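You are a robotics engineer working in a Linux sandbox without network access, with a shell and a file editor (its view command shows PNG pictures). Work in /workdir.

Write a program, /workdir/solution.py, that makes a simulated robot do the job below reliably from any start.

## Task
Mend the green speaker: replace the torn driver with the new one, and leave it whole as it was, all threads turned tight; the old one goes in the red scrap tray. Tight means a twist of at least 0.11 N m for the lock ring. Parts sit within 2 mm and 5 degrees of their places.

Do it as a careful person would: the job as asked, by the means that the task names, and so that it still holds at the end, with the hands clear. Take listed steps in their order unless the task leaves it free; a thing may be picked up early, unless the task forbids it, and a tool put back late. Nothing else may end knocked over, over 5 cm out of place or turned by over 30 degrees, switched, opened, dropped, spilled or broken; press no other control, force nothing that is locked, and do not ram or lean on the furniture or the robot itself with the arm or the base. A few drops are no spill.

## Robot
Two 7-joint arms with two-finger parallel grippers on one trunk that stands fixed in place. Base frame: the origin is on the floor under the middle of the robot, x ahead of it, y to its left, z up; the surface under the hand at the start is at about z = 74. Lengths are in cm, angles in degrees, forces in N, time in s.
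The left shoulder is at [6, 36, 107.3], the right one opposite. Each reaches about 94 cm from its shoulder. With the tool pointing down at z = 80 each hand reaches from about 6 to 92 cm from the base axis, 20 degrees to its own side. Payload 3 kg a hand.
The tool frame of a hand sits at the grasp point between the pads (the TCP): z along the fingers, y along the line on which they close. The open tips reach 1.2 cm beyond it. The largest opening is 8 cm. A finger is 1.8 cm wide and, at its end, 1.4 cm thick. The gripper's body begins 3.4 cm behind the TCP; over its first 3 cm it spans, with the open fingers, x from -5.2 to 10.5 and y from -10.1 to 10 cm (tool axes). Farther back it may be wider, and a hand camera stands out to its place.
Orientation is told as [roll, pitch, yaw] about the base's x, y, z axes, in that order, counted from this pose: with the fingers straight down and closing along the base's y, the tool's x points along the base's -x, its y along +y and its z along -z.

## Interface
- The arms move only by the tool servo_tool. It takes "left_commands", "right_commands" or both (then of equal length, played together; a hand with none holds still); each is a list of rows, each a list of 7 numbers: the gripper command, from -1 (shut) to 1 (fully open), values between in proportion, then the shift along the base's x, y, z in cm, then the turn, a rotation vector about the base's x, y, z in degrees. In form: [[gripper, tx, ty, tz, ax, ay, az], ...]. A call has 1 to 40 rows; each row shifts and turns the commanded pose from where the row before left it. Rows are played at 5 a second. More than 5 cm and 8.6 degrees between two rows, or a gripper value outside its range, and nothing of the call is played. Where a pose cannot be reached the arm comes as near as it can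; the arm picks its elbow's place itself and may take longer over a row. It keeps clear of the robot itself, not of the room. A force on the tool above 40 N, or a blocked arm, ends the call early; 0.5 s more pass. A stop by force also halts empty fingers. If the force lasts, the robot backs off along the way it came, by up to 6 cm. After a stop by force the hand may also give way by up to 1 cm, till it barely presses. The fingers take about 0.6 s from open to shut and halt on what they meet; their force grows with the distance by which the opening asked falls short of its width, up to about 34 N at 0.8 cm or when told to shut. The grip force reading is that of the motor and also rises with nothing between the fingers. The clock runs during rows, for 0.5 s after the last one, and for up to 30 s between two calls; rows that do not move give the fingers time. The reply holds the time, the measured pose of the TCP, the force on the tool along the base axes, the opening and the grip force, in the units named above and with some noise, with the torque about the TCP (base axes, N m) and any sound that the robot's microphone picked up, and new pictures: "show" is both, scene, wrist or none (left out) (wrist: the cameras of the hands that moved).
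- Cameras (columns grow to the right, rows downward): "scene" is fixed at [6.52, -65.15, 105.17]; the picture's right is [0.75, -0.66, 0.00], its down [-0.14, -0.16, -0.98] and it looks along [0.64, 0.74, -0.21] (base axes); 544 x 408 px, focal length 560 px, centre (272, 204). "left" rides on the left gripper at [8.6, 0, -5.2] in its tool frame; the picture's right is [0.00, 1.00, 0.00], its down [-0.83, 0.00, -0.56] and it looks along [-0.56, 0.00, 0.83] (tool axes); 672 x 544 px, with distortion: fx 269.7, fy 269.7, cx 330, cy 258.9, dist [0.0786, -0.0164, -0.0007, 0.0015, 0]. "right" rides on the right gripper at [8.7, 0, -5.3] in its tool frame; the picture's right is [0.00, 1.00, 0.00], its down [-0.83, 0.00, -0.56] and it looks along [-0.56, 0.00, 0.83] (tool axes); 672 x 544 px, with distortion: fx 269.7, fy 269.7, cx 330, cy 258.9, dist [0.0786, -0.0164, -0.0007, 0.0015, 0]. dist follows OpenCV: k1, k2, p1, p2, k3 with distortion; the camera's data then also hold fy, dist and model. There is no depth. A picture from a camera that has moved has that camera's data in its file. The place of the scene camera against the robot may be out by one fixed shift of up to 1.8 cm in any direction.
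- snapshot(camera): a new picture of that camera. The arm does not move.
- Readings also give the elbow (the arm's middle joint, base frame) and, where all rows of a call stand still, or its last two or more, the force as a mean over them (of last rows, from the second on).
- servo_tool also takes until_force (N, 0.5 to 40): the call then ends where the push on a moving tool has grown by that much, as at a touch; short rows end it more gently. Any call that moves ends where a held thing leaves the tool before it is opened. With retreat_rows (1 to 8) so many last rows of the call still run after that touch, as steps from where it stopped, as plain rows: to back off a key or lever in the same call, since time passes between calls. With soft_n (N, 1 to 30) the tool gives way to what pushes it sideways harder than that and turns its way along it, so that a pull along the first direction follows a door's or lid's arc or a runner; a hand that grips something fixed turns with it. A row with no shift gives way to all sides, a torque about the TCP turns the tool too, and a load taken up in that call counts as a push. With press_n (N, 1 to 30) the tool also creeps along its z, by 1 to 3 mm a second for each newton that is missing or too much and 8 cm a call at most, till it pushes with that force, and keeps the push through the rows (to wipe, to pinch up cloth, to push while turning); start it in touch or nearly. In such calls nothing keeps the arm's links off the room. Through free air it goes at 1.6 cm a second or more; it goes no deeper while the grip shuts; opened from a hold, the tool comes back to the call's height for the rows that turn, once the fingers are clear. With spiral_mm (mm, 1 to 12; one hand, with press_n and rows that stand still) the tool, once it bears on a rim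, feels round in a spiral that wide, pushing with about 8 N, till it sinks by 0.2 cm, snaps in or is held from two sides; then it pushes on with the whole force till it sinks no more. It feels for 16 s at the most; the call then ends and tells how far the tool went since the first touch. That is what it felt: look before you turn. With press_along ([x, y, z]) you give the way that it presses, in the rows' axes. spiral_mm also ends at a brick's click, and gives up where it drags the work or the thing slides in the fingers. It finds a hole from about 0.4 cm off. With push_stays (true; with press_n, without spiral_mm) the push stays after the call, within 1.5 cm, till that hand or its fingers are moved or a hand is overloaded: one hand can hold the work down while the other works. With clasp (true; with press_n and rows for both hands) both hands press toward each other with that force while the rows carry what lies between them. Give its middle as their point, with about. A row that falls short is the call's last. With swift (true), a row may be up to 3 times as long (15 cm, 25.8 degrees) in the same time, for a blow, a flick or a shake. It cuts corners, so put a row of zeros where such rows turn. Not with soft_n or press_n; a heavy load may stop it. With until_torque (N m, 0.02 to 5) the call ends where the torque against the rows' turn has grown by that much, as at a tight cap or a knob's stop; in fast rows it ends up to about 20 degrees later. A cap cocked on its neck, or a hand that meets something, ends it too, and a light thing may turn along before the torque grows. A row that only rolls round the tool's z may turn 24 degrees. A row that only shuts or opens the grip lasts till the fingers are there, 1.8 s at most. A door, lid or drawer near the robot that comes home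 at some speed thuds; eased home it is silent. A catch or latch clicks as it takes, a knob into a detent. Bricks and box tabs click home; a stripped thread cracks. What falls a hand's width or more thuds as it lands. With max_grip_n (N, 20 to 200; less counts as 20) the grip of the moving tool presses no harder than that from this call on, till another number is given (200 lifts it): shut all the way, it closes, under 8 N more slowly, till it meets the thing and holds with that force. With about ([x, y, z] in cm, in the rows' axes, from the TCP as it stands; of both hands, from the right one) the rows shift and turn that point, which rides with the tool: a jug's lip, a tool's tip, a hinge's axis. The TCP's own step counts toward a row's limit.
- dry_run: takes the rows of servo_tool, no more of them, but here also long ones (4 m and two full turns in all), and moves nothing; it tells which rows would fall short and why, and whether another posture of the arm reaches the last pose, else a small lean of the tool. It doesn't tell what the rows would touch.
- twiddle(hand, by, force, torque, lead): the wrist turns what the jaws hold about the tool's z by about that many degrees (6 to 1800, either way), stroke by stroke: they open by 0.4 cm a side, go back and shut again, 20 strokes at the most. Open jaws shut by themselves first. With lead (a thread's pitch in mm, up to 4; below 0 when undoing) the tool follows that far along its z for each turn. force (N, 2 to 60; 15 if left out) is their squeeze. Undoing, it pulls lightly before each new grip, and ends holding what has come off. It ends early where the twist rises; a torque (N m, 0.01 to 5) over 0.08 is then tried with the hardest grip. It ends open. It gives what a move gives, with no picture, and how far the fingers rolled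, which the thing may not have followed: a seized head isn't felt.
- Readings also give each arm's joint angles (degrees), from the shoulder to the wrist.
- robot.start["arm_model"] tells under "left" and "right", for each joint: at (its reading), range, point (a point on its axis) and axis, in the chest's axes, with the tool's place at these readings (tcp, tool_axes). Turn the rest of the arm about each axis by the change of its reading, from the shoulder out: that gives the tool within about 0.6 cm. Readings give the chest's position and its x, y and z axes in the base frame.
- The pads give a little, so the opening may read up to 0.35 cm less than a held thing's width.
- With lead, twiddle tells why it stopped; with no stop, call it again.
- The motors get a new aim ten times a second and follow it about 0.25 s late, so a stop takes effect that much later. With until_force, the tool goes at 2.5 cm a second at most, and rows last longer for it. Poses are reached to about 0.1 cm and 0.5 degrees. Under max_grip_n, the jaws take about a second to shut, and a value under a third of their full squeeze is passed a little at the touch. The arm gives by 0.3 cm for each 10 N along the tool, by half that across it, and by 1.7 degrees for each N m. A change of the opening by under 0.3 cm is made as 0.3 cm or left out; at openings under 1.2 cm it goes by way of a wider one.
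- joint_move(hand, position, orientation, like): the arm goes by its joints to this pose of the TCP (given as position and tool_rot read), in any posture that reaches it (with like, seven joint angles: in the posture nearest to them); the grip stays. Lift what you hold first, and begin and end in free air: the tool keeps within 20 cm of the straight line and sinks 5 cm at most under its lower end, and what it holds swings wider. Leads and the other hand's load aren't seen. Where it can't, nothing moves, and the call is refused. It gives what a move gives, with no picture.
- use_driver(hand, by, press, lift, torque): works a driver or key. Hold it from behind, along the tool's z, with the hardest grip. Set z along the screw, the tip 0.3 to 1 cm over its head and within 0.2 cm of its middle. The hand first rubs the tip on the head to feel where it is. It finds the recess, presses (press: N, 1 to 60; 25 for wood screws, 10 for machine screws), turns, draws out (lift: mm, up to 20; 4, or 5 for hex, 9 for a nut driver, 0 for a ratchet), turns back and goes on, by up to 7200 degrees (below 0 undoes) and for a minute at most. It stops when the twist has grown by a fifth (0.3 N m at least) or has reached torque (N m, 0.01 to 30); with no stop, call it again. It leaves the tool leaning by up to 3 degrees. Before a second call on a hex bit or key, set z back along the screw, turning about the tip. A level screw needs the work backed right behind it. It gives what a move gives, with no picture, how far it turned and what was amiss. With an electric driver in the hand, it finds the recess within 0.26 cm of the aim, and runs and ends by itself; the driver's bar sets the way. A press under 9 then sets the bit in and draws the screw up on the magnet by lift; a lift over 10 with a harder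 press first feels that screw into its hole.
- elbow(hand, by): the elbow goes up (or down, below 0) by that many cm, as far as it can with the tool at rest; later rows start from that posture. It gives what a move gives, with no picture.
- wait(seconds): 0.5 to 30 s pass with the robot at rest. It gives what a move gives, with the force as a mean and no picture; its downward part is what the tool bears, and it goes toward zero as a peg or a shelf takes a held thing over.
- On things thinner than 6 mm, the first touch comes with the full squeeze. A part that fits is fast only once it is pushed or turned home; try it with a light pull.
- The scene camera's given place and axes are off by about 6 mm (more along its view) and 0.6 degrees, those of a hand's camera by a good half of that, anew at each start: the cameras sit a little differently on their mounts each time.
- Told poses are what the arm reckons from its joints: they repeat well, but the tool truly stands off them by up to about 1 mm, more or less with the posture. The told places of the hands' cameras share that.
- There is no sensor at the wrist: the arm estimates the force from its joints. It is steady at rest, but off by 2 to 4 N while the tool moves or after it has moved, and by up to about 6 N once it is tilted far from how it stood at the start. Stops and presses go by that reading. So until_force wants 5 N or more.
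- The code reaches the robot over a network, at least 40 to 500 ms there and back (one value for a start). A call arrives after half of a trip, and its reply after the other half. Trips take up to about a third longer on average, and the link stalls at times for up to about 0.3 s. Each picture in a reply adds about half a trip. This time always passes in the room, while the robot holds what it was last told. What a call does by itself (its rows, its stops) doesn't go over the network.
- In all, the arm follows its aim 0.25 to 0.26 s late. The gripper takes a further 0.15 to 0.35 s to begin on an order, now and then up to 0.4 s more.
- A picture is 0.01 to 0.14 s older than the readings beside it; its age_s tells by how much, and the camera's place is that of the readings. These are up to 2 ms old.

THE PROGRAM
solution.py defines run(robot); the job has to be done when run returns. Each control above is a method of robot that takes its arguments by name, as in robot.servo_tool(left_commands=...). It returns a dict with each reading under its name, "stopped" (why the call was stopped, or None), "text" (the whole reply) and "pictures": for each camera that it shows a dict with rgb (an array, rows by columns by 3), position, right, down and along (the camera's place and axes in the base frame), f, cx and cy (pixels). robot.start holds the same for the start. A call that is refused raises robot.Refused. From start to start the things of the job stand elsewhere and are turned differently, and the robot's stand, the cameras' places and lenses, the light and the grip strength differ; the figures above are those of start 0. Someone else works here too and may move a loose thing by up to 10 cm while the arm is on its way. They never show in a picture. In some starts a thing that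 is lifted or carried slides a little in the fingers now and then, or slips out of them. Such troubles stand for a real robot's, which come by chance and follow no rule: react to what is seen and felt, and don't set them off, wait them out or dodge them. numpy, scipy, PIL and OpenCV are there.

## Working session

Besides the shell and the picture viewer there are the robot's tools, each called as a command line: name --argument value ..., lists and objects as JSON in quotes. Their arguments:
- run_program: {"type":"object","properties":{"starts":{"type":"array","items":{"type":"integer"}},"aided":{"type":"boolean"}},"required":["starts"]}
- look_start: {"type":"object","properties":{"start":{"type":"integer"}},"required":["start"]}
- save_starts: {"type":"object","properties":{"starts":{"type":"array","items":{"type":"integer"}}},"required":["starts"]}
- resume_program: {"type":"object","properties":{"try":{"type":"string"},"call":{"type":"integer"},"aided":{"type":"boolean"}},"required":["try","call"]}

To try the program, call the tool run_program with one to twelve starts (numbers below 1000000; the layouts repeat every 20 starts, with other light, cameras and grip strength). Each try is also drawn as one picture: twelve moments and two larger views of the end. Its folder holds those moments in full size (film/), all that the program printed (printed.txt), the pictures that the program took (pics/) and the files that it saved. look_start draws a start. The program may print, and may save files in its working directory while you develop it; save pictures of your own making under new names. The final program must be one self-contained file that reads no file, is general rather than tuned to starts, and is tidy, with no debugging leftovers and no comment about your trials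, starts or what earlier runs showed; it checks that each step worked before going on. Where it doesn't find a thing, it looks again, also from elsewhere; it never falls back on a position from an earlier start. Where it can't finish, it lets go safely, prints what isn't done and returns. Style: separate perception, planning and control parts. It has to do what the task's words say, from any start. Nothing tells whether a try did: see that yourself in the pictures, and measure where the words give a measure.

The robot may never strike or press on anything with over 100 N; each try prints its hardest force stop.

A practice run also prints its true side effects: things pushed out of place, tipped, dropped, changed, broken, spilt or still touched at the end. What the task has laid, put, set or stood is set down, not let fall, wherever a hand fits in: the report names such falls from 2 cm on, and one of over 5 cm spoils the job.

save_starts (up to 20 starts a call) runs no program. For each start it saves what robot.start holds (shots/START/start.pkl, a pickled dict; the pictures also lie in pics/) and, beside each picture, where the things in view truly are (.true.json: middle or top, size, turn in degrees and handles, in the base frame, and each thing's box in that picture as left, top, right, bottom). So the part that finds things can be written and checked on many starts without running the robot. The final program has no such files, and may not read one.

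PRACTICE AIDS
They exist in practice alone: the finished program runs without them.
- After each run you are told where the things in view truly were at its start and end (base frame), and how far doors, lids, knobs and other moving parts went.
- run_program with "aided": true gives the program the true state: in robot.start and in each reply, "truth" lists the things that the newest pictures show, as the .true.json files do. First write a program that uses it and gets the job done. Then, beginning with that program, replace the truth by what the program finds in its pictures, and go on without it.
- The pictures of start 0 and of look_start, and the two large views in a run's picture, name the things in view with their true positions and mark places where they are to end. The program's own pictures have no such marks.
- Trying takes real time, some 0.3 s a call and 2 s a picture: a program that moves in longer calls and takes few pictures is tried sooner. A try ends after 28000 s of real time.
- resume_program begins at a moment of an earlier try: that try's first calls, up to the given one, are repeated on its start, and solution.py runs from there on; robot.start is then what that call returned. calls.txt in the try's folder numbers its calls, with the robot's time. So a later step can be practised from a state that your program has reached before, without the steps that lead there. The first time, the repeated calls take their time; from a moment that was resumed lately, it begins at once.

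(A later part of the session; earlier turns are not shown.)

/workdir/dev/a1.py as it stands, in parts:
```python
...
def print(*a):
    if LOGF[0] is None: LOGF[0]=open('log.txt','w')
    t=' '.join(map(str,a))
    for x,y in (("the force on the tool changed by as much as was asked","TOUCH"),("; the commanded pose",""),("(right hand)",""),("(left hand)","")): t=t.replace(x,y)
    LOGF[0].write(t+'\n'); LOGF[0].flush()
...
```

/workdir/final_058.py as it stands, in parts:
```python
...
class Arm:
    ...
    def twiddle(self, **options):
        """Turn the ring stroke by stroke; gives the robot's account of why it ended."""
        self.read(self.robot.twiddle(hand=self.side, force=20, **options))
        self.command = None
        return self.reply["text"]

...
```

run_program --starts '[248,249,250,251,252,253,254,255,256,257,258,259]'

```text
start 248: the program ran to its end; ended at 541 s after 250 calls; force stops 0; side effects: none; picture: runs/058_start248/film.png
truly, at the start (base frame, cm): new driver middle [78.7, -11.8, 75.3], turned -67.0 degrees; green grille middle [69.5, -3.0, 79.0], turned -90.0 degrees; scrap top [77.5, 14.0, 74.4], turned -90.0 degrees; red plug middle [60.0, 20.2, 74.5], turned -180.0 degrees; red plug middle [64.0, 21.0, 74.5], turned -180.0 degrees; red audio lead middle [60.0, 35.6, 74.2]; red plug middle [68.0, 20.6, 74.5], turned -180.0 degrees; red audio lead middle [64.0, 36.4, 74.2]; red audio lead middle [68.0, 36.0, 74.2]; red scrap tray middle [77.5, 14.0, 75.5], turned -90.0 degrees; red plug middle [60.0, 51.0, 74.5], turned 0.0 degrees; red plug middle [64.0, 51.8, 74.5], turned 0.0 degrees; red plug middle [68.0, 51.4, 74.5], turned 0.0 degrees; slim white plug middle [58.0, 57.0, 74.4], turned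 -180.0 degrees; slim white plug middle [62.0, 56.4, 74.4], turned -180.0 degrees
truly, at the end (base frame, cm): new driver middle [69.5, -3.0, 77.9], turned -69.0 degrees; green grille middle [69.5, -3.0, 79.0], turned -90.0 degrees; torn driver middle [77.4, 14.1, 75.7], turned -91.0 degrees; scrap top [77.5, 14.0, 74.4], turned -90.0 degrees; slim white plug middle [58.0, 57.0, 74.4], turned -180.0 degrees; red plug middle [60.0, 51.0, 74.5], turned 0.0 degrees; slim white plug middle [62.0, 56.4, 74.4], turned -180.0 degrees; red audio lead middle [60.0, 35.6, 74.2]; red plug middle [64.0, 51.8, 74.5], turned 0.0 degrees; red audio lead middle [64.0, 36.4, 74.2]; slim white plug middle [66.0, 56.8, 74.4], turned -180.0 degrees; red plug middle [68.0, 51.4, 74.5], turned 0.0 degrees
Done: the speaker is whole with its new driver, and the torn one is in the scrap tray.

start 249: the program ran to its end; ended at 587 s after 248 calls; force stops 0; side effects: none; picture: runs/058_start249/film.png
truly, at the start (base frame, cm): new driver middle [61.1, -18.8, 75.3], turned 45.0 degrees; green grille middle [64.5, -8.0, 79.0], turned -90.0 degrees; scrap top [72.5, 9.0, 74.4], turned -90.0 degrees; red plug middle [63.0, 15.6, 74.5], turned 180.0 degrees; red plug middle [59.0, 16.0, 74.5], turned 180.0 degrees; red scrap tray middle [72.5, 9.0, 75.5], turned -90.0 degrees; red plug middle [55.0, 15.2, 74.5], turned 180.0 degrees; red audio lead middle [63.0, 31.0, 74.2]; red audio lead middle [59.0, 31.4, 74.2]; red audio lead middle [55.0, 30.6, 74.2]; leaflet middle [93.6, -0.7, 87.3], turned -77.0 degrees; red plug middle [63.0, 46.4, 74.5], turned 0.0 degrees; red plug middle [59.0, 46.8, 74.5], turned 0.0 degrees; red plug middle [55.0, 46.0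, 74.5], turned 0.0 degrees
truly, at the end (base frame, cm): new driver middle [64.5, -8.0, 77.9], turned 47.0 degrees; green grille middle [64.5, -8.0, 79.0], turned -90.0 degrees; torn driver middle [71.1, 7.3, 75.7], turned -121.0 degrees; scrap top [72.5, 9.0, 74.4], turned -90.0 degrees; slim white plug middle [53.0, 52.0, 74.4], turned 180.0 degrees; red plug middle [55.0, 46.0, 74.5], turned 0.0 degrees; slim white plug middle [57.0, 51.4, 74.4], turned 180.0 degrees; red plug middle [59.0, 46.8, 74.5], turned 0.0 degrees; slim white plug middle [61.0, 51.8, 74.4], turned 180.0 degrees; red plug middle [63.0, 46.4, 74.5], turned 0.0 degrees; red audio lead middle [55.0, 30.6, 74.2]; red audio lead middle [59.0, 31.4, 74.2]; red audio lead middle [63.0, 31.0, 74.2]
Done: the speaker is whole with its new driver, and the torn one is in the scrap tray.

start 250: the program ran to its end; ended at 610 s after 287 calls; force stops 0; side effects: none; picture: runs/058_start250/film.png
truly, at the start (base frame, cm): new driver middle [55.8, -16.4, 75.3], turned 63.0 degrees; green grille middle [64.5, -3.0, 79.0], turned -90.0 degrees; scrap top [72.5, 14.0, 74.4], turned -90.0 degrees; red plug middle [59.0, 21.0, 74.5], turned 180.0 degrees; red plug middle [55.0, 20.2, 74.5], turned 180.0 degrees; red plug middle [63.0, 20.6, 74.5], turned 180.0 degrees; red audio lead middle [55.0, 35.6, 74.2]; red audio lead middle [59.0, 36.4, 74.2]; red audio lead middle [63.0, 36.0, 74.2]; red scrap tray middle [72.5, 14.0, 75.5], turned -90.0 degrees; red plug middle [55.0, 51.0, 74.5], turned 0.0 degrees; red plug middle [59.0, 51.8, 74.5], turned 0.0 degrees; red plug middle [63.0, 51.4, 74.5], turned 0.0 degrees
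truly, at the end (base frame, cm): green grille middle [64.5, -3.0, 79.0], turned -90.0 degrees; torn driver middle [72.6, 14.1, 75.7], turned -83.0 degrees; scrap top [72.5, 14.0, 74.4], turned -90.0 degrees; slim white plug middle [53.0, 57.0, 74.4], turned 180.0 degrees; slim white plug middle [57.0, 56.4, 74.4], turned 180.0 degrees; red audio lead middle [55.0, 35.6, 74.2]; red audio lead middle [59.0, 36.4, 74.2]; red audio lead middle [63.0, 36.0, 74.2]
torn driver: stopped in row 4 (left hand): the held thing left the tool; the commanded pose is now the measured one; trying again
lock ring: the lock ring has shifted in the fingers; trying again
Done: the speaker is whole with its new driver, and the torn one is in the scrap tray.

start 251: the program ran to its end; ended at 480 s after 216 calls; force stops 0; side effects: none; picture: runs/058_start251/film.png
truly, at the start (base frame, cm): new driver middle [63.7, -24.8, 75.3], turned 80.0 degrees; green grille middle [64.5, -13.0, 79.0], turned -90.0 degrees; scrap top [72.5, 4.0, 74.4], turned -90.0 degrees; red plug middle [63.0, 10.6, 74.5], turned 180.0 degrees; red audio lead middle [63.0, 26.0, 74.2]; red plug middle [59.0, 11.0, 74.5], turned 180.0 degrees; red audio lead middle [59.0, 26.4, 74.2]; red audio lead middle [55.0, 25.6, 74.2]; red plug middle [55.0, 10.2, 74.5], turned 180.0 degrees; red scrap tray middle [72.5, 4.0, 75.5], turned -90.0 degrees; red plug middle [63.0, 41.4, 74.5], turned 0.0 degrees; red plug middle [59.0, 41.8, 74.5], turned 0.0 degrees; red plug middle [55.0, 41.0, 74.5], turned 0.0 degrees; slim white plug middle [61.0, 46.8, 74.4], turned 180.0 degrees; slim white plug middle [57.0, 46.4, 74.4], turned 180.0 degrees; slim white plug middle [53.0, 47.0,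 74.4], turned 180.0 degrees
truly, at the end (base frame, cm): new driver middle [64.5, -13.0, 77.9], turned 50.0 degrees; green grille middle [64.5, -13.0, 79.0], turned -90.0 degrees; torn driver middle [72.6, 4.3, 75.7], turned -88.0 degrees; scrap top [72.5, 4.0, 74.4], turned -90.0 degrees; slim white plug middle [53.0, 47.0, 74.4], turned 180.0 degrees; red plug middle [55.0, 41.0, 74.5], turned 0.0 degrees; slim white plug middle [57.0, 46.4, 74.4], turned 180.0 degrees; red plug middle [59.0, 41.8, 74.5], turned 0.0 degrees; slim white plug middle [61.0, 46.8, 74.4], turned 180.0 degrees; red plug middle [63.0, 41.4, 74.5], turned 0.0 degrees; red audio lead middle [55.0, 25.6, 74.2]; red audio lead middle [59.0, 26.4, 74.2]
Done: the speaker is whole with its new driver, and the torn one is in the scrap tray.

start 252: the program ran to its end; ended at 544 s after 254 calls; force stops 1, the hardest at 40 N; side effects: none; picture: runs/058_start252/film.png
truly, at the start (base frame, cm): new driver middle [82.4, -11.7, 75.3], turned 5.0 degrees; green grille middle [74.5, -13.0, 79.0], turned -90.0 degrees; scrap top [82.5, 4.0, 74.4], turned -90.0 degrees; red plug middle [69.0, 11.0, 74.5], turned -180.0 degrees; red plug middle [65.0, 10.2, 74.5], turned -180.0 degrees; red plug middle [73.0, 10.6, 74.5], turned -180.0 degrees; red audio lead middle [65.0, 25.6, 74.2]; red audio lead middle [69.0, 26.4, 74.2]; red audio lead middle [73.0, 26.0, 74.2]; red scrap tray middle [82.5, 4.0, 75.5], turned -90.0 degrees; red plug middle [65.0, 41.0, 74.5], turned 0.0 degrees; red plug middle [69.0, 41.8, 74.5], turned 0.0 degrees; red plug middle [73.0, 41.4, 74.5], turned 0.0 degrees; slim white plug middle [67.0, 46.4, 74.4], turned -180.0 degrees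; slim white plug middle [71.0, 46.8, 74.4], turned -180.0 degrees; slim white plug middle [63.0, 47.0, 74.4], turned -180.0 degrees
truly, at the end (base frame, cm): new driver middle [74.5, -13.0, 77.9], turned 179.0 degrees; green grille middle [74.5, -13.0, 79.0], turned -90.0 degrees; torn driver middle [82.7, 2.6, 75.7], turned -60.0 degrees; scrap top [82.5, 4.0, 74.4], turned -90.0 degrees; slim white plug middle [63.0, 47.0, 74.4], turned -180.0 degrees; red plug middle [65.0, 41.0, 74.5], turned 0.0 degrees; slim white plug middle [67.0, 46.4, 74.4], turned -180.0 degrees; red plug middle [69.0, 41.8, 74.5], turned 0.0 degrees
gasket: the gasket was moved; trying again
Done: the speaker is whole with its new driver, and the torn one is in the scrap tray.

start 253: the program ran to its end; ended at 534 s after 244 calls; force stops 0; side effects: none; picture: runs/058_start253/film.png
truly, at the start (base frame, cm): new driver middle [77.1, -20.4, 75.3], turned 180.0 degrees; green grille middle [64.5, -8.0, 79.0], turned -90.0 degrees; scrap top [72.5, 9.0, 74.4], turned -90.0 degrees; red plug middle [55.0, 15.2, 74.5], turned -180.0 degrees; red plug middle [59.0, 16.0, 74.5], turned -180.0 degrees; red audio lead middle [55.0, 30.6, 74.2]; red plug middle [63.0, 15.6, 74.5], turned -180.0 degrees; red audio lead middle [59.0, 31.4, 74.2]; red audio lead middle [63.0, 31.0, 74.2]; red scrap tray middle [72.5, 9.0, 75.5], turned -90.0 degrees; red plug middle [55.0, 46.0, 74.5], turned 0.0 degrees; red plug middle [59.0, 46.8, 74.5], turned 0.0 degrees; red plug middle [63.0, 46.4, 74.5], turned 0.0 degrees; slim white plug middle [57.0, 51.4, 74.4], turned -180.0 degrees; slim white plug middle [53.0, 52.0, 74.4], turned -180.0 degrees; slim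 white plug middle [61.0, 51.8, 74.4], turned -180.0 degrees
truly, at the end (base frame, cm): new driver middle [64.5, -7.9, 77.9], turned 179.0 degrees; green grille middle [64.5, -8.0, 79.0], turned -90.0 degrees; torn driver middle [72.8, 9.1, 75.7], turned -91.0 degrees; scrap top [72.5, 9.0, 74.4], turned -90.0 degrees; slim white plug middle [53.0, 52.0, 74.4], turned -180.0 degrees; red plug middle [55.0, 46.0, 74.5], turned 0.0 degrees; slim white plug middle [57.0, 51.4, 74.4], turned -180.0 degrees; red plug middle [59.0, 46.8, 74.5], turned 0.0 degrees; slim white plug middle [61.0, 51.8, 74.4], turned -180.0 degrees; red plug middle [63.0, 46.4, 74.5], turned 0.0 degrees; red audio lead middle [55.0, 30.6, 74.2]; red audio lead middle [59.0, 31.4, 74.2]; red audio lead middle [63.0, 31.0, 74.2]
Done: the speaker is whole with its new driver, and the torn one is in the scrap tray.

start 254: the program ran to its end; ended at 569 s after 260 calls; force stops 0; side effects: none; picture: runs/058_start254/film.png
truly, at the start (base frame, cm): new driver middle [84.8, -3.0, 75.3], turned -139.0 degrees; green grille middle [74.5, -3.0, 79.0], turned -90.0 degrees; scrap top [82.5, 14.0, 74.4], turned -90.0 degrees; red audio lead middle [65.0, 35.6, 74.2]; red plug middle [65.0, 20.2, 74.5], turned -180.0 degrees; red plug middle [69.0, 21.0, 74.5], turned -180.0 degrees; red audio lead middle [69.0, 36.4, 74.2]; red plug middle [73.0, 20.6, 74.5], turned -180.0 degrees; red audio lead middle [73.0, 36.0, 74.2]; red plug middle [65.0, 51.0, 74.5], turned 0.0 degrees; red plug middle [69.0, 51.8, 74.5], turned 0.0 degrees; red scrap tray middle [82.5, 14.0, 75.5], turned -90.0 degrees; red plug middle [73.0, 51.4, 74.5], turned 0.0 degrees; slim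 white plug middle [67.0, 56.4, 74.4], turned -180.0 degrees; slim white plug middle [63.0, 57.0, 74.4], turned -180.0 degrees; slim white plug middle [71.0, 56.8, 74.4], turned -180.0 degrees
truly, at the end (base frame, cm): new driver middle [74.5, -3.0, 77.9], turned -19.0 degrees; orange gasket middle [74.6, -3.0, 79.2], turned -84.0 degrees; green grille middle [74.5, -3.0, 79.0], turned -90.0 degrees; torn driver middle [81.4, 16.2, 75.7], turned 48.0 degrees; scrap top [82.5, 14.0, 74.4], turned -90.0 degrees; red audio lead middle [65.0, 35.6, 74.2]
Done: the speaker is whole with its new driver, and the torn one is in the scrap tray.

start 255: the program ran to its end; ended at 560 s after 279 calls; force stops 0; side effects: none; picture: runs/058_start255/film.png
truly, at the start (base frame, cm): new driver middle [51.4, -12.7, 75.3], turned -67.0 degrees; green grille middle [54.5, 2.0, 79.0], turned -90.0 degrees; scrap top [62.5, 19.0, 74.4], turned -90.0 degrees; red scrap tray middle [62.5, 19.0, 75.5], turned -90.0 degrees; red plug middle [53.0, 25.6, 74.5], turned 180.0 degrees; red plug middle [49.0, 26.0, 74.5], turned 180.0 degrees; leaflet middle [87.8, 10.5, 87.3], turned -100.0 degrees; red plug middle [45.0, 25.2, 74.5], turned 180.0 degrees; red audio lead middle [53.0, 41.0, 74.2]; red audio lead middle [49.0, 41.4, 74.2]; red audio lead middle [45.0, 40.6, 74.2]
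truly, at the end (base frame, cm): new driver middle [54.5, 2.1, 77.9], turned -68.0 degrees; green grille middle [54.5, 2.0, 79.0], turned -90.0 degrees; torn driver middle [62.7, 17.2, 75.7], turned -136.0 degrees; scrap top [62.5, 19.0, 74.4], turned -90.0 degrees; red audio lead middle [45.0, 40.6, 74.2]; red audio lead middle [49.0, 41.4, 74.2]; red plug middle [49.0, 56.8, 74.5], turned 0.0 degrees; slim white plug middle [47.0, 61.4, 74.4], turned 180.0 degrees; red audio lead middle [53.0, 41.0, 74.2]; red plug middle [53.0, 56.4, 74.5], turned 0.0 degrees; slim white plug middle [51.0, 61.8, 74.4], turned 180.0 degrees; small red speaker middle [61.0, -63.5, 77.3], turned -94.0 degrees; red plug middle [45.0, 25.2, 74.5], turned 180.0 degrees; red plug middle [49.0, 26.0, 74.5], turned 180.0 degrees; red plug middle [53.0, 25.6, 74.5], turned 180.0 degrees
gasket: stopped in row 5 (right hand): the held thing left the tool; the commanded pose is now the measured one; trying again
Done: the speaker is whole with its new driver, and the torn one is in the scrap tray.

start 256: the program ran to its end; ended at 538 s after 250 calls; force stops 0; side effects: none; picture: runs/058_start256/film.png
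truly, at the start (base frame, cm): new driver middle [75.2, 1.9, 75.3], turned 105.0 degrees; green grille middle [64.5, 2.0, 79.0], turned -90.0 degrees; scrap top [72.5, 19.0, 74.4], turned -90.0 degrees; red plug middle [59.0, 26.0, 74.5], turned -180.0 degrees; red plug middle [63.0, 25.6, 74.5], turned -180.0 degrees; red plug middle [55.0, 25.2, 74.5], turned -180.0 degrees; red scrap tray middle [72.5, 19.0, 75.5], turned -90.0 degrees; red audio lead middle [55.0, 40.6, 74.2]; red audio lead middle [59.0, 41.4, 74.2]; red audio lead middle [63.0, 41.0, 74.2]; red plug middle [55.0, 56.0, 74.5], turned 0.0 degrees; red plug middle [63.0, 56.4, 74.5], turned 0.0 degrees; red plug middle [59.0, 56.8, 74.5], turned 0.0 degrees; leaflet middle [97.5, 13.4, 87.3], turned -83.0 degrees; slim white plug middle [57.0, 61.4, 74.4], turned -180.0 degrees; slim white plug middle [61.0, 61.8, 74.4], turned -180.0 degrees
truly, at the end (base frame, cm): new driver middle [64.5, 2.1, 77.9], turned -46.0 degrees; green grille middle [64.5, 2.0, 79.0], turned -90.0 degrees; torn driver middle [72.8, 19.1, 75.7], turned -91.0 degrees; scrap top [72.5, 19.0, 74.4], turned -90.0 degrees; red audio lead middle [55.0, 40.6, 74.2]; slim white plug middle [53.0, 62.0, 74.4], turned -180.0 degrees; red audio lead middle [59.0, 41.4, 74.2]; slim white plug middle [57.0, 61.4, 74.4], turned -180.0 degrees; red audio lead middle [63.0, 41.0, 74.2]; slim white plug middle [61.0, 61.8, 74.4], turned -180.0 degrees; red plug middle [55.0, 25.2, 74.5], turned -180.0 degrees; red plug middle [59.0, 26.0, 74.5], turned -180.0 degrees
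Done: the speaker is whole with its new driver, and the torn one is in the scrap tray.

start 257: the program ran to its end; ended at 561 s after 271 calls; force stops 0; side effects: none; picture: runs/058_start257/film.png
truly, at the start (base frame, cm): new driver middle [58.5, -7.4, 75.3], turned -40.0 degrees; green grille middle [69.5, -3.0, 79.0], turned -90.0 degrees; scrap top [77.5, 14.0, 74.4], turned -90.0 degrees; red plug middle [60.0, 20.2, 74.5], turned -180.0 degrees; red plug middle [64.0, 21.0, 74.5], turned -180.0 degrees; red plug middle [68.0, 20.6, 74.5], turned -180.0 degrees; red audio lead middle [60.0, 35.6, 74.2]; red audio lead middle [64.0, 36.4, 74.2]; red audio lead middle [68.0, 36.0, 74.2]; red scrap tray middle [77.5, 14.0, 75.5], turned -90.0 degrees; red plug middle [60.0, 51.0, 74.5], turned 0.0 degrees
truly, at the end (base frame, cm): green grille middle [69.5, -3.0, 79.0], turned -90.0 degrees; torn driver middle [77.6, 14.2, 75.7], turned -90.0 degrees; scrap top [77.5, 14.0, 74.4], turned -90.0 degrees; red audio lead middle [60.0, 35.6, 74.2]; red audio lead middle [64.0, 36.4, 74.2]
gasket: stopped in row 6 (right hand): the held thing left the tool; the commanded pose is now the measured one; trying again
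gasket: stopped in row 7 (right hand): the held thing left the tool; the commanded pose is now the measured one; trying again
Done: the speaker is whole with its new driver, and the torn one is in the scrap tray.

start 258: the program ran to its end; ended at 465 s after 224 calls; force stops 0; side effects: none; picture: runs/058_start258/film.png
truly, at the start (base frame, cm): new driver middle [70.3, -2.8, 75.3], turned -46.0 degrees; green grille middle [59.5, -3.0, 79.0], turned -90.0 degrees; scrap top [67.5, 14.0, 74.4], turned -90.0 degrees; red plug middle [50.0, 20.2, 74.5], turned -180.0 degrees; red plug middle [54.0, 21.0, 74.5], turned -180.0 degrees; red plug middle [58.0, 20.6, 74.5], turned -180.0 degrees; red audio lead middle [50.0, 35.6, 74.2]; red audio lead middle [54.0, 36.4, 74.2]; red audio lead middle [58.0, 36.0, 74.2]; red scrap tray middle [67.5, 14.0, 75.5], turned -90.0 degrees; leaflet middle [85.3, 0.6, 87.3], turned -91.0 degrees; red plug middle [50.0, 51.0, 74.5], turned 0.0 degrees; red plug middle [54.0, 51.8, 74.5], turned 0.0 degrees; red plug middle [58.0, 51.4, 74.5], turned 0.0 degrees; slim white plug middle [52.0, 56.4, 74.4], turned -180.0 degrees
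truly, at the end (base frame, cm): new driver middle [59.5, -3.0, 77.9], turned -46.0 degrees; green grille middle [59.5, -3.0, 79.0], turned -90.0 degrees; torn driver middle [67.7, 11.9, 75.7], turned -131.0 degrees; scrap top [67.5, 14.0, 74.4], turned -90.0 degrees; red plug middle [50.0, 51.0, 74.5], turned 0.0 degrees; slim white plug middle [48.0, 57.0, 74.4], turned -180.0 degrees; red plug middle [54.0, 51.8, 74.5], turned 0.0 degrees; slim white plug middle [52.0, 56.4, 74.4], turned -180.0 degrees; red audio lead middle [50.0, 35.6, 74.2]; red plug middle [58.0, 51.4, 74.5], turned 0.0 degrees; slim white plug middle [56.0, 56.8, 74.4], turned -180.0 degrees; red audio lead middle [54.0, 36.4, 74.2]; red audio lead middle [58.0, 36.0, 74.2]; red plug middle [50.0, 20.2, 74.5], turned -180.0 degrees
lock ring: stopped in row 10 (right hand): the held thing left the tool; the commanded pose is now the measured one; trying again
Done: the speaker is whole with its new driver, and the torn one is in the scrap tray.

start 259: the program ran to its end; ended at 584 s after 232 calls; force stops 0; side effects: none; picture: runs/058_start259/film.png
truly, at the start (base frame, cm): new driver middle [54.8, -16.9, 75.3], turned 77.0 degrees; green grille middle [64.5, -13.0, 79.0], turned -90.0 degrees; scrap top [72.5, 4.0, 74.4], turned -90.0 degrees; red plug middle [55.0, 10.2, 74.5], turned 180.0 degrees; red plug middle [59.0, 11.0, 74.5], turned 180.0 degrees; red plug middle [63.0, 10.6, 74.5], turned 180.0 degrees; red audio lead middle [55.0, 25.6, 74.2]; red audio lead middle [59.0, 26.4, 74.2]; red audio lead middle [63.0, 26.0, 74.2]; red scrap tray middle [72.5, 4.0, 75.5], turned -90.0 degrees
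truly, at the end (base frame, cm): new driver middle [64.5, -13.0, 77.9], turned 77.0 degrees; green grille middle [64.5, -13.0, 79.0], turned -90.0 degrees; torn driver middle [72.7, 4.3, 75.7], turned -94.0 degrees; scrap top [72.5, 4.0, 74.4], turned -90.0 degrees; slim white plug middle [53.0, 47.0, 74.4], turned 180.0 degrees; red plug middle [55.0, 41.0, 74.5], turned 0.0 degrees; slim white plug middle [57.0, 46.4, 74.4], turned 180.0 degrees; red plug middle [59.0, 41.8, 74.5], turned 0.0 degrees; slim white plug middle [61.0, 46.8, 74.4], turned 180.0 degrees; red plug middle [63.0, 41.4, 74.5], turned 0.0 degrees; red audio lead middle [55.0, 25.6, 74.2]; red audio lead middle [59.0, 26.4, 74.2]
Done: the speaker is whole with its new driver, and the torn one is in the scrap tray.
```

```bash
cd /workdir && ls runs/058_start252 runs/058_start252/film; ls runs/058_start252/pics | tail -24 | tr '\n' ' '; grep -v "servo_tool$\|snapshot$" runs/058_start252/calls.txt | head; for s in $(seq 248 259); do echo -n "$s: "; grep -c twiddle runs/058_start$s/calls.txt; done | tr '\n' ' '
```

```text
runs/058_start252:
calls.txt
film
film.png
pics
printed.txt
solution.py

runs/058_start252/film:
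00_0s.png
01_21s.png
02_47s.png
03_64s.png
04_85s.png
05_162s.png
06_205s.png
07_244s.png
08_288s.png
09_341s.png
10_487s.png
11_544s.png
224_right.json 224_right.png 226_right.json 226_right.png 230_right.json 230_right.png 233_right.json 233_right.png 241_right.json 241_right.png 259_right.json 259_right.png 262_right.json 262_right.png 266_right.json 266_right.png 269_right.json 269_right.png 275_right.json 275_right.png 284_right.json 284_right.png 286_right.json 286_right.png 53 140.3 s twiddle
219 411.6 s twiddle
220 487.2 s twiddle
248: 2 249: 2 250: 2 251: 2 252: 3 253: 2 254: 2 255: 2 256: 2 257: 2 258: 2 259: 2 
```

View /workdir/runs/058_start252/film.png

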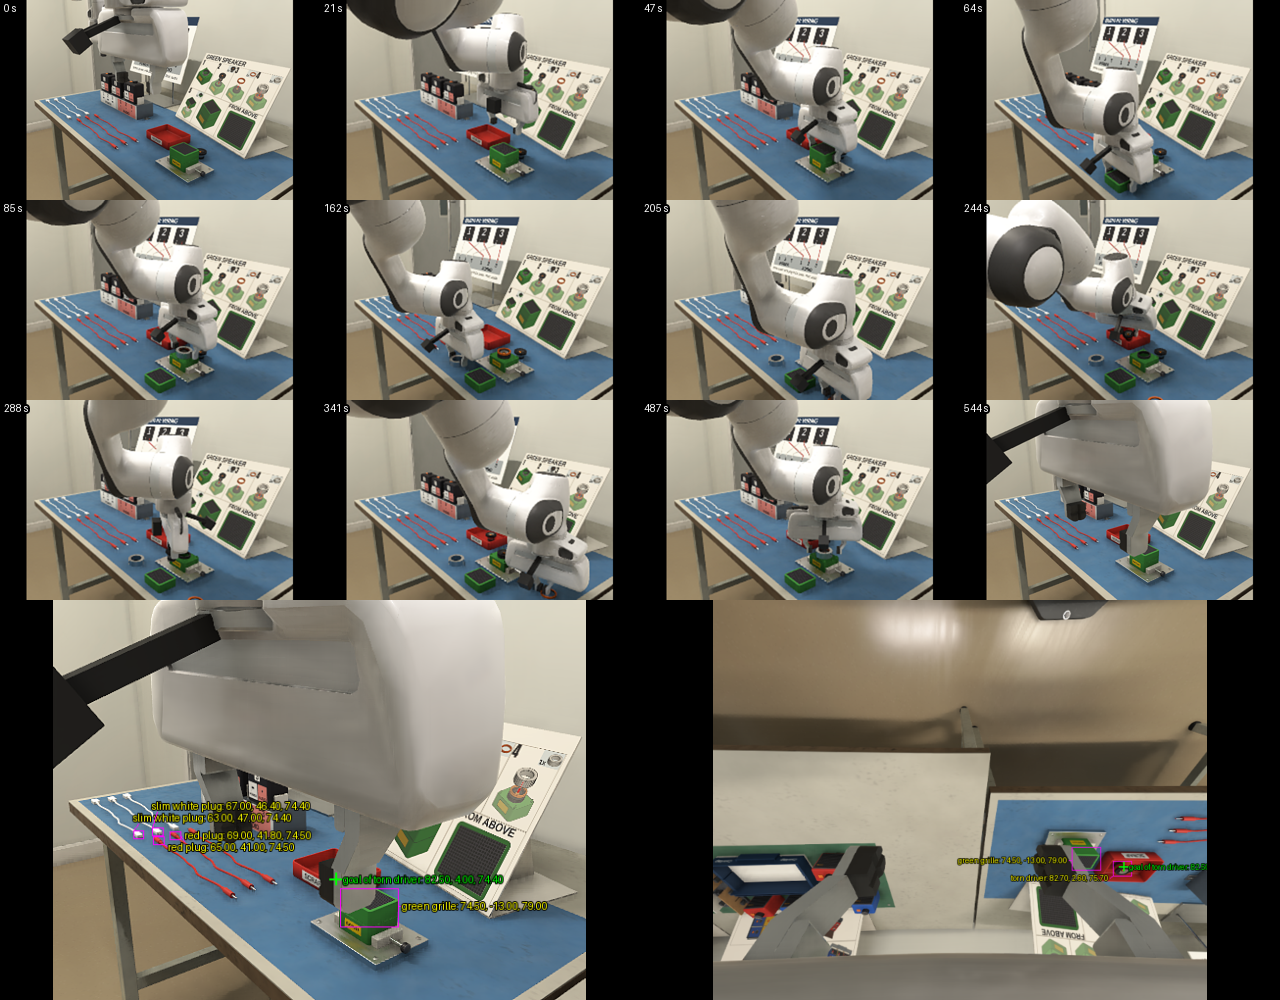

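```bash
cd /workdir && cat > dev/t15.py <<'EOF'
import glob,cv2,json,numpy as np
S={248:(69.5,-3),249:(64.5,-8),250:(64.5,-3),251:(64.5,-13),252:(74.5,-13),253:(64.5,-8),254:(74.5,-3),255:(54.5,2),256:(64.5,2),257:(69.5,-3),258:(59.5,-3),259:(64.5,-13)}
def crop(f,s):
    im=cv2.imread(f); c=im[200:440,210:450].copy(); cv2.putText(c,str(s),(3,18),0,0.6,(0,255,255),2); return c
A=[];B=[]
for s in S:
    d=f'runs/058_start{s}'; calls=[l.split()[-1] for l in open(d+'/calls.txt')]
    pics=sorted(p for p in glob.glob(d+'/pics/*.png') if not p.split('/')[-1].startswith('000'))
    last=max(i for i,c in enumerate(calls) if c=='twiddle'); k=calls[:last].count('snapshot')
    assert len(pics)==calls.count('snapshot'),(len(pics),calls.count('snapshot'))
    A.append(crop(pics[k],s)); B.append(crop(pics[-2],s))
rows=[np.hstack(x) for x in (A[:6],B[:6],A[6:],B[6:])]
cv2.imwrite('view/ends.png',np.vstack(rows))
EOF
python3 dev/t15.py; sed -n '25,36p;170,200p;214,254p' runs/058_start252/calls.txt | tr '\n' ';'
```

```text
25 40.8 s servo_tool;26 40.9 s snapshot;27 44.4 s servo_tool;28 46.8 s servo_tool;29 48.2 s servo_tool;30 52.2 s servo_tool;31 53.6 s servo_tool;32 55.6 s servo_tool;33 58.6 s servo_tool;34 59.8 s servo_tool;35 62.7 s servo_tool;36 64.2 s servo_tool;170 330.1 s snapshot;171 332.0 s servo_tool;172 333.4 s servo_tool;173 333.5 s snapshot;174 335.9 s servo_tool;175 338.7 s servo_tool;176 339.7 s servo_tool;177 340.9 s servo_tool;178 343.2 s servo_tool;179 345.7 s servo_tool;180 346.7 s servo_tool;181 346.8 s snapshot;182 348.0 s servo_tool;183 349.0 s servo_tool;184 351.0 s servo_tool;185 352.4 s servo_tool;186 353.7 s servo_tool;187 355.1 s servo_tool;188 356.1 s servo_tool;189 357.1 s servo_tool;190 360.4 s servo_tool;191 361.4 s servo_tool;192 362.7 s servo_tool;193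 364.5 s servo_tool;194 364.6 s snapshot;195 368.0 s servo_tool;196 368.1 s snapshot;197 371.6 s servo_tool;198 372.6 s servo_tool;199 373.6 s servo_tool;200 373.7 s snapshot;214 392.8 s servo_tool;215 393.8 s servo_tool;216 395.8 s servo_tool;217 397.5 s servo_tool;218 406.8 s servo_tool;219 411.6 s twiddle;220 487.2 s twiddle;221 488.6 s servo_tool;222 489.9 s servo_tool;223 491.9 s servo_tool;224 492.9 s servo_tool;225 494.6 s servo_tool;226 494.7 s snapshot;227 498.0 s servo_tool;228 499.0 s servo_tool;229 499.1 s snapshot;230 502.6 s servo_tool;231 503.6 s servo_tool;232 504.8 s servo_tool;233 504.9 s snapshot;234 506.7 s servo_tool;235 507.7 s servo_tool;236 507.8 s snapshot;237 510.4 s servo_tool;238 512.3 s servo_tool;239 514.5 s servo_tool;240 516.6 s servo_tool;241 516.7 s snapshot;242 517.8 s servo_tool;243 518.9 s servo_tool;244 524.9 s servo_tool;245 528.5 s servo_tool;246 529.9 s servo_tool;247 531.1 s servo_tool;248 532.4 s servo_tool;249 533.4 s servo_tool;250 533.6 s snapshot;251 536.9 s servo_tool;252 537.0 s snapshot;253 540.4 s servo_tool;254 544.0 s servo_tool;
```

View /workdir/view/ends.png

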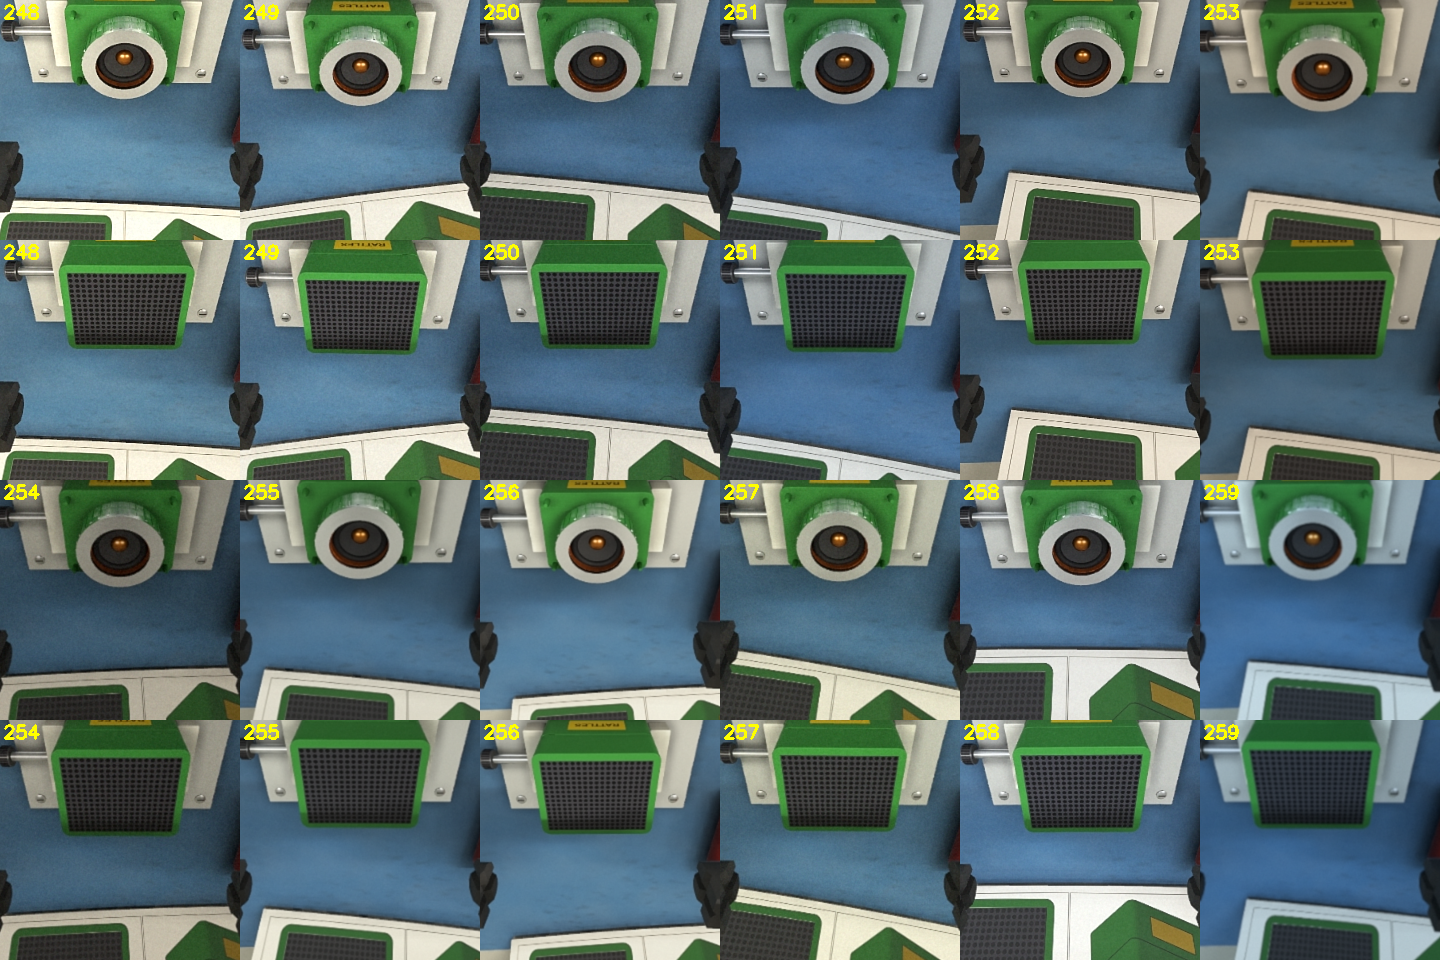

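```bash
cd /workdir && cmp solution.py final_058.py && cat > solution.py <<'EOF'
def brief(reply):
    return [l[:170] for l in reply["text"].split("\n") if not l.startswith(("left_", "chest", "right_joint", "right_elbow", "right joints", "left joints"))]

def run(robot):
    print("at resume", brief(robot.start))
    print("turn", brief(robot.twiddle(hand="right", by=1000, lead=2, torque=0.25, force=20)))
    print("recheck", brief(robot.twiddle(hand="right", by=60, lead=2, torque=0.15, force=20)))
EOF
```

```text
(no output)
```

resume_program --try "058_start252" --call 219

```text
start 252: the program ran to its end; ended at 500 s after 2 calls; force stops 1, the hardest at 40 N; side effects: none; picture: runs/059_start252/film.png
truly, at the start (base frame, cm): new driver middle [82.4, -11.7, 75.3], turned 5.0 degrees; green grille middle [74.5, -13.0, 79.0], turned -90.0 degrees; scrap top [82.5, 4.0, 74.4], turned -90.0 degrees; red plug middle [69.0, 11.0, 74.5], turned -180.0 degrees; red plug middle [65.0, 10.2, 74.5], turned -180.0 degrees; red plug middle [73.0, 10.6, 74.5], turned -180.0 degrees; red audio lead middle [65.0, 25.6, 74.2]; red audio lead middle [69.0, 26.4, 74.2]; red audio lead middle [73.0, 26.0, 74.2]; red scrap tray middle [82.5, 4.0, 75.5], turned -90.0 degrees; red plug middle [65.0, 41.0, 74.5], turned 0.0 degrees; red plug middle [69.0, 41.8, 74.5], turned 0.0 degrees; red plug middle [73.0, 41.4, 74.5], turned 0.0 degrees; slim white plug middle [67.0, 46.4, 74.4], turned -180.0 degrees; slim white plug middle [71.0, 46.8, 74.4], turned -180.0 degrees; slim white plug middle [63.0, 47.0, 74.4], turned -180.0 degrees
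truly, at the end (base frame, cm): new driver middle [74.5, -13.0, 77.9], turned 179.0 degrees; orange gasket middle [74.5, -13.0, 79.2], turned -135.0 degrees; lock ring middle [74.5, -13.0, 78.9], turned -82.0 degrees; green grille middle [64.5, -15.0, 75.1], turned -90.0 degrees; torn driver middle [82.7, 2.6, 75.7], turned -60.0 degrees; scrap top [82.5, 4.0, 74.4], turned -90.0 degrees; red scrap tray middle [82.5, 4.0, 75.5], turned -90.0 degrees; red plug middle [73.0, 10.6, 74.5], turned -180.0 degrees; red plug middle [69.0, 11.0, 74.5], turned -180.0 degrees; red plug middle [65.0, 10.2, 74.5], turned -180.0 degrees; leaflet middle [105.5, -1.8, 87.3], turned -101.0 degrees; red audio lead middle [73.0, 26.0, 74.2]; red audio lead middle [65.0, 25.6, 74.2]; red audio lead middle [69.0, 26.4, 74.2]; slim white plug middle [63.0, 47.0, 74.4], turned -180.0 degrees; red plug middle [65.0, 41.0, 74.5], turned 0.0 degrees
at resume ['time: 411.6', 'right_position: [74.34, -12.74, 80.5]', 'right_tool_rot: [1.0, 0.2, -59.1]', 'right_force: [-0.9, 0.3, 1.4]', 'right_moment: [-0.03, -0.08, 0.01]', 'right_grip_width: 4.52', 'right_gripper_force: 19.0', 'stops so far: 1, the hardest at 40 N', 'stopped: the force on the tool passed its limit at 40 N (the readings are from after the stop); the commanded pose is now the measured one', 'fingers rolled: 41.0', 'strokes: 1']
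turn ['time: 485.7', 'right_position: [74.53, -12.94, 80.06]', 'right_tool_rot: [0.0, -1.3, 53.5]', 'right_force: [-0.6, -0.6, 1.7]', 'right_mean force: [-0.48, -0.73, 1.66]', 'right_moment: [0.14, -0.05, 0.05]', 'right_grip_width: 6.82', 'right_gripper_force: 0.0', 'stops so far: 1, the hardest at 40 N', 'fingers rolled: 840.0', 'strokes: 7', 'stopped: the twist at the wrist rose to the torque asked for']
recheck ['time: 499.9', 'right_position: [74.54, -12.93, 80.06]', 'right_tool_rot: [0.0, -1.3, 53.5]', 'right_force: [-1.6, -1.5, 0.0]', 'right_mean force: [-1.59, -1.61, -0.11]', 'right_moment: [0.12, -0.2, -0.06]', 'right_grip_width: 6.72', 'right_gripper_force: 0.1', 'stops so far: 1, the hardest at 40 N', 'fingers rolled: 0.0', 'strokes: 2', 'stopped: the twist at the wrist rose to the torque asked for']
```

```bash
cd /workdir && cp final_058.py solution.py && cmp solution.py runs/058_start259/solution.py && echo restored; cat $(ls -d runs/059*)/printed.txt
```

```text
restored
at resume ['time: 411.6', 'right_position: [74.34, -12.74, 80.5]', 'right_tool_rot: [1.0, 0.2, -59.1]', 'right_force: [-0.9, 0.3, 1.4]', 'right_moment: [-0.03, -0.08, 0.01]', 'right_grip_width: 4.52', 'right_gripper_force: 19.0', 'stops so far: 1, the hardest at 40 N', 'stopped: the force on the tool passed its limit at 40 N (the readings are from after the stop); the commanded pose is now the measured one', 'fingers rolled: 41.0', 'strokes: 1']
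turn ['time: 485.7', 'right_position: [74.53, -12.94, 80.06]', 'right_tool_rot: [0.0, -1.3, 53.5]', 'right_force: [-0.6, -0.6, 1.7]', 'right_mean force: [-0.48, -0.73, 1.66]', 'right_moment: [0.14, -0.05, 0.05]', 'right_grip_width: 6.82', 'right_gripper_force: 0.0', 'stops so far: 1, the hardest at 40 N', 'fingers rolled: 840.0', 'strokes: 7', 'stopped: the twist at the wrist rose to the torque asked for']
recheck ['time: 499.9', 'right_position: [74.54, -12.93, 80.06]', 'right_tool_rot: [0.0, -1.3, 53.5]', 'right_force: [-1.6, -1.5, 0.0]', 'right_mean force: [-1.59, -1.61, -0.11]', 'right_moment: [0.12, -0.2, -0.06]', 'right_grip_width: 6.72', 'right_gripper_force: 0.1', 'stops so far: 1, the hardest at 40 N', 'fingers rolled: 0.0', 'strokes: 2', 'stopped: the twist at the wrist rose to the torque asked for']
```

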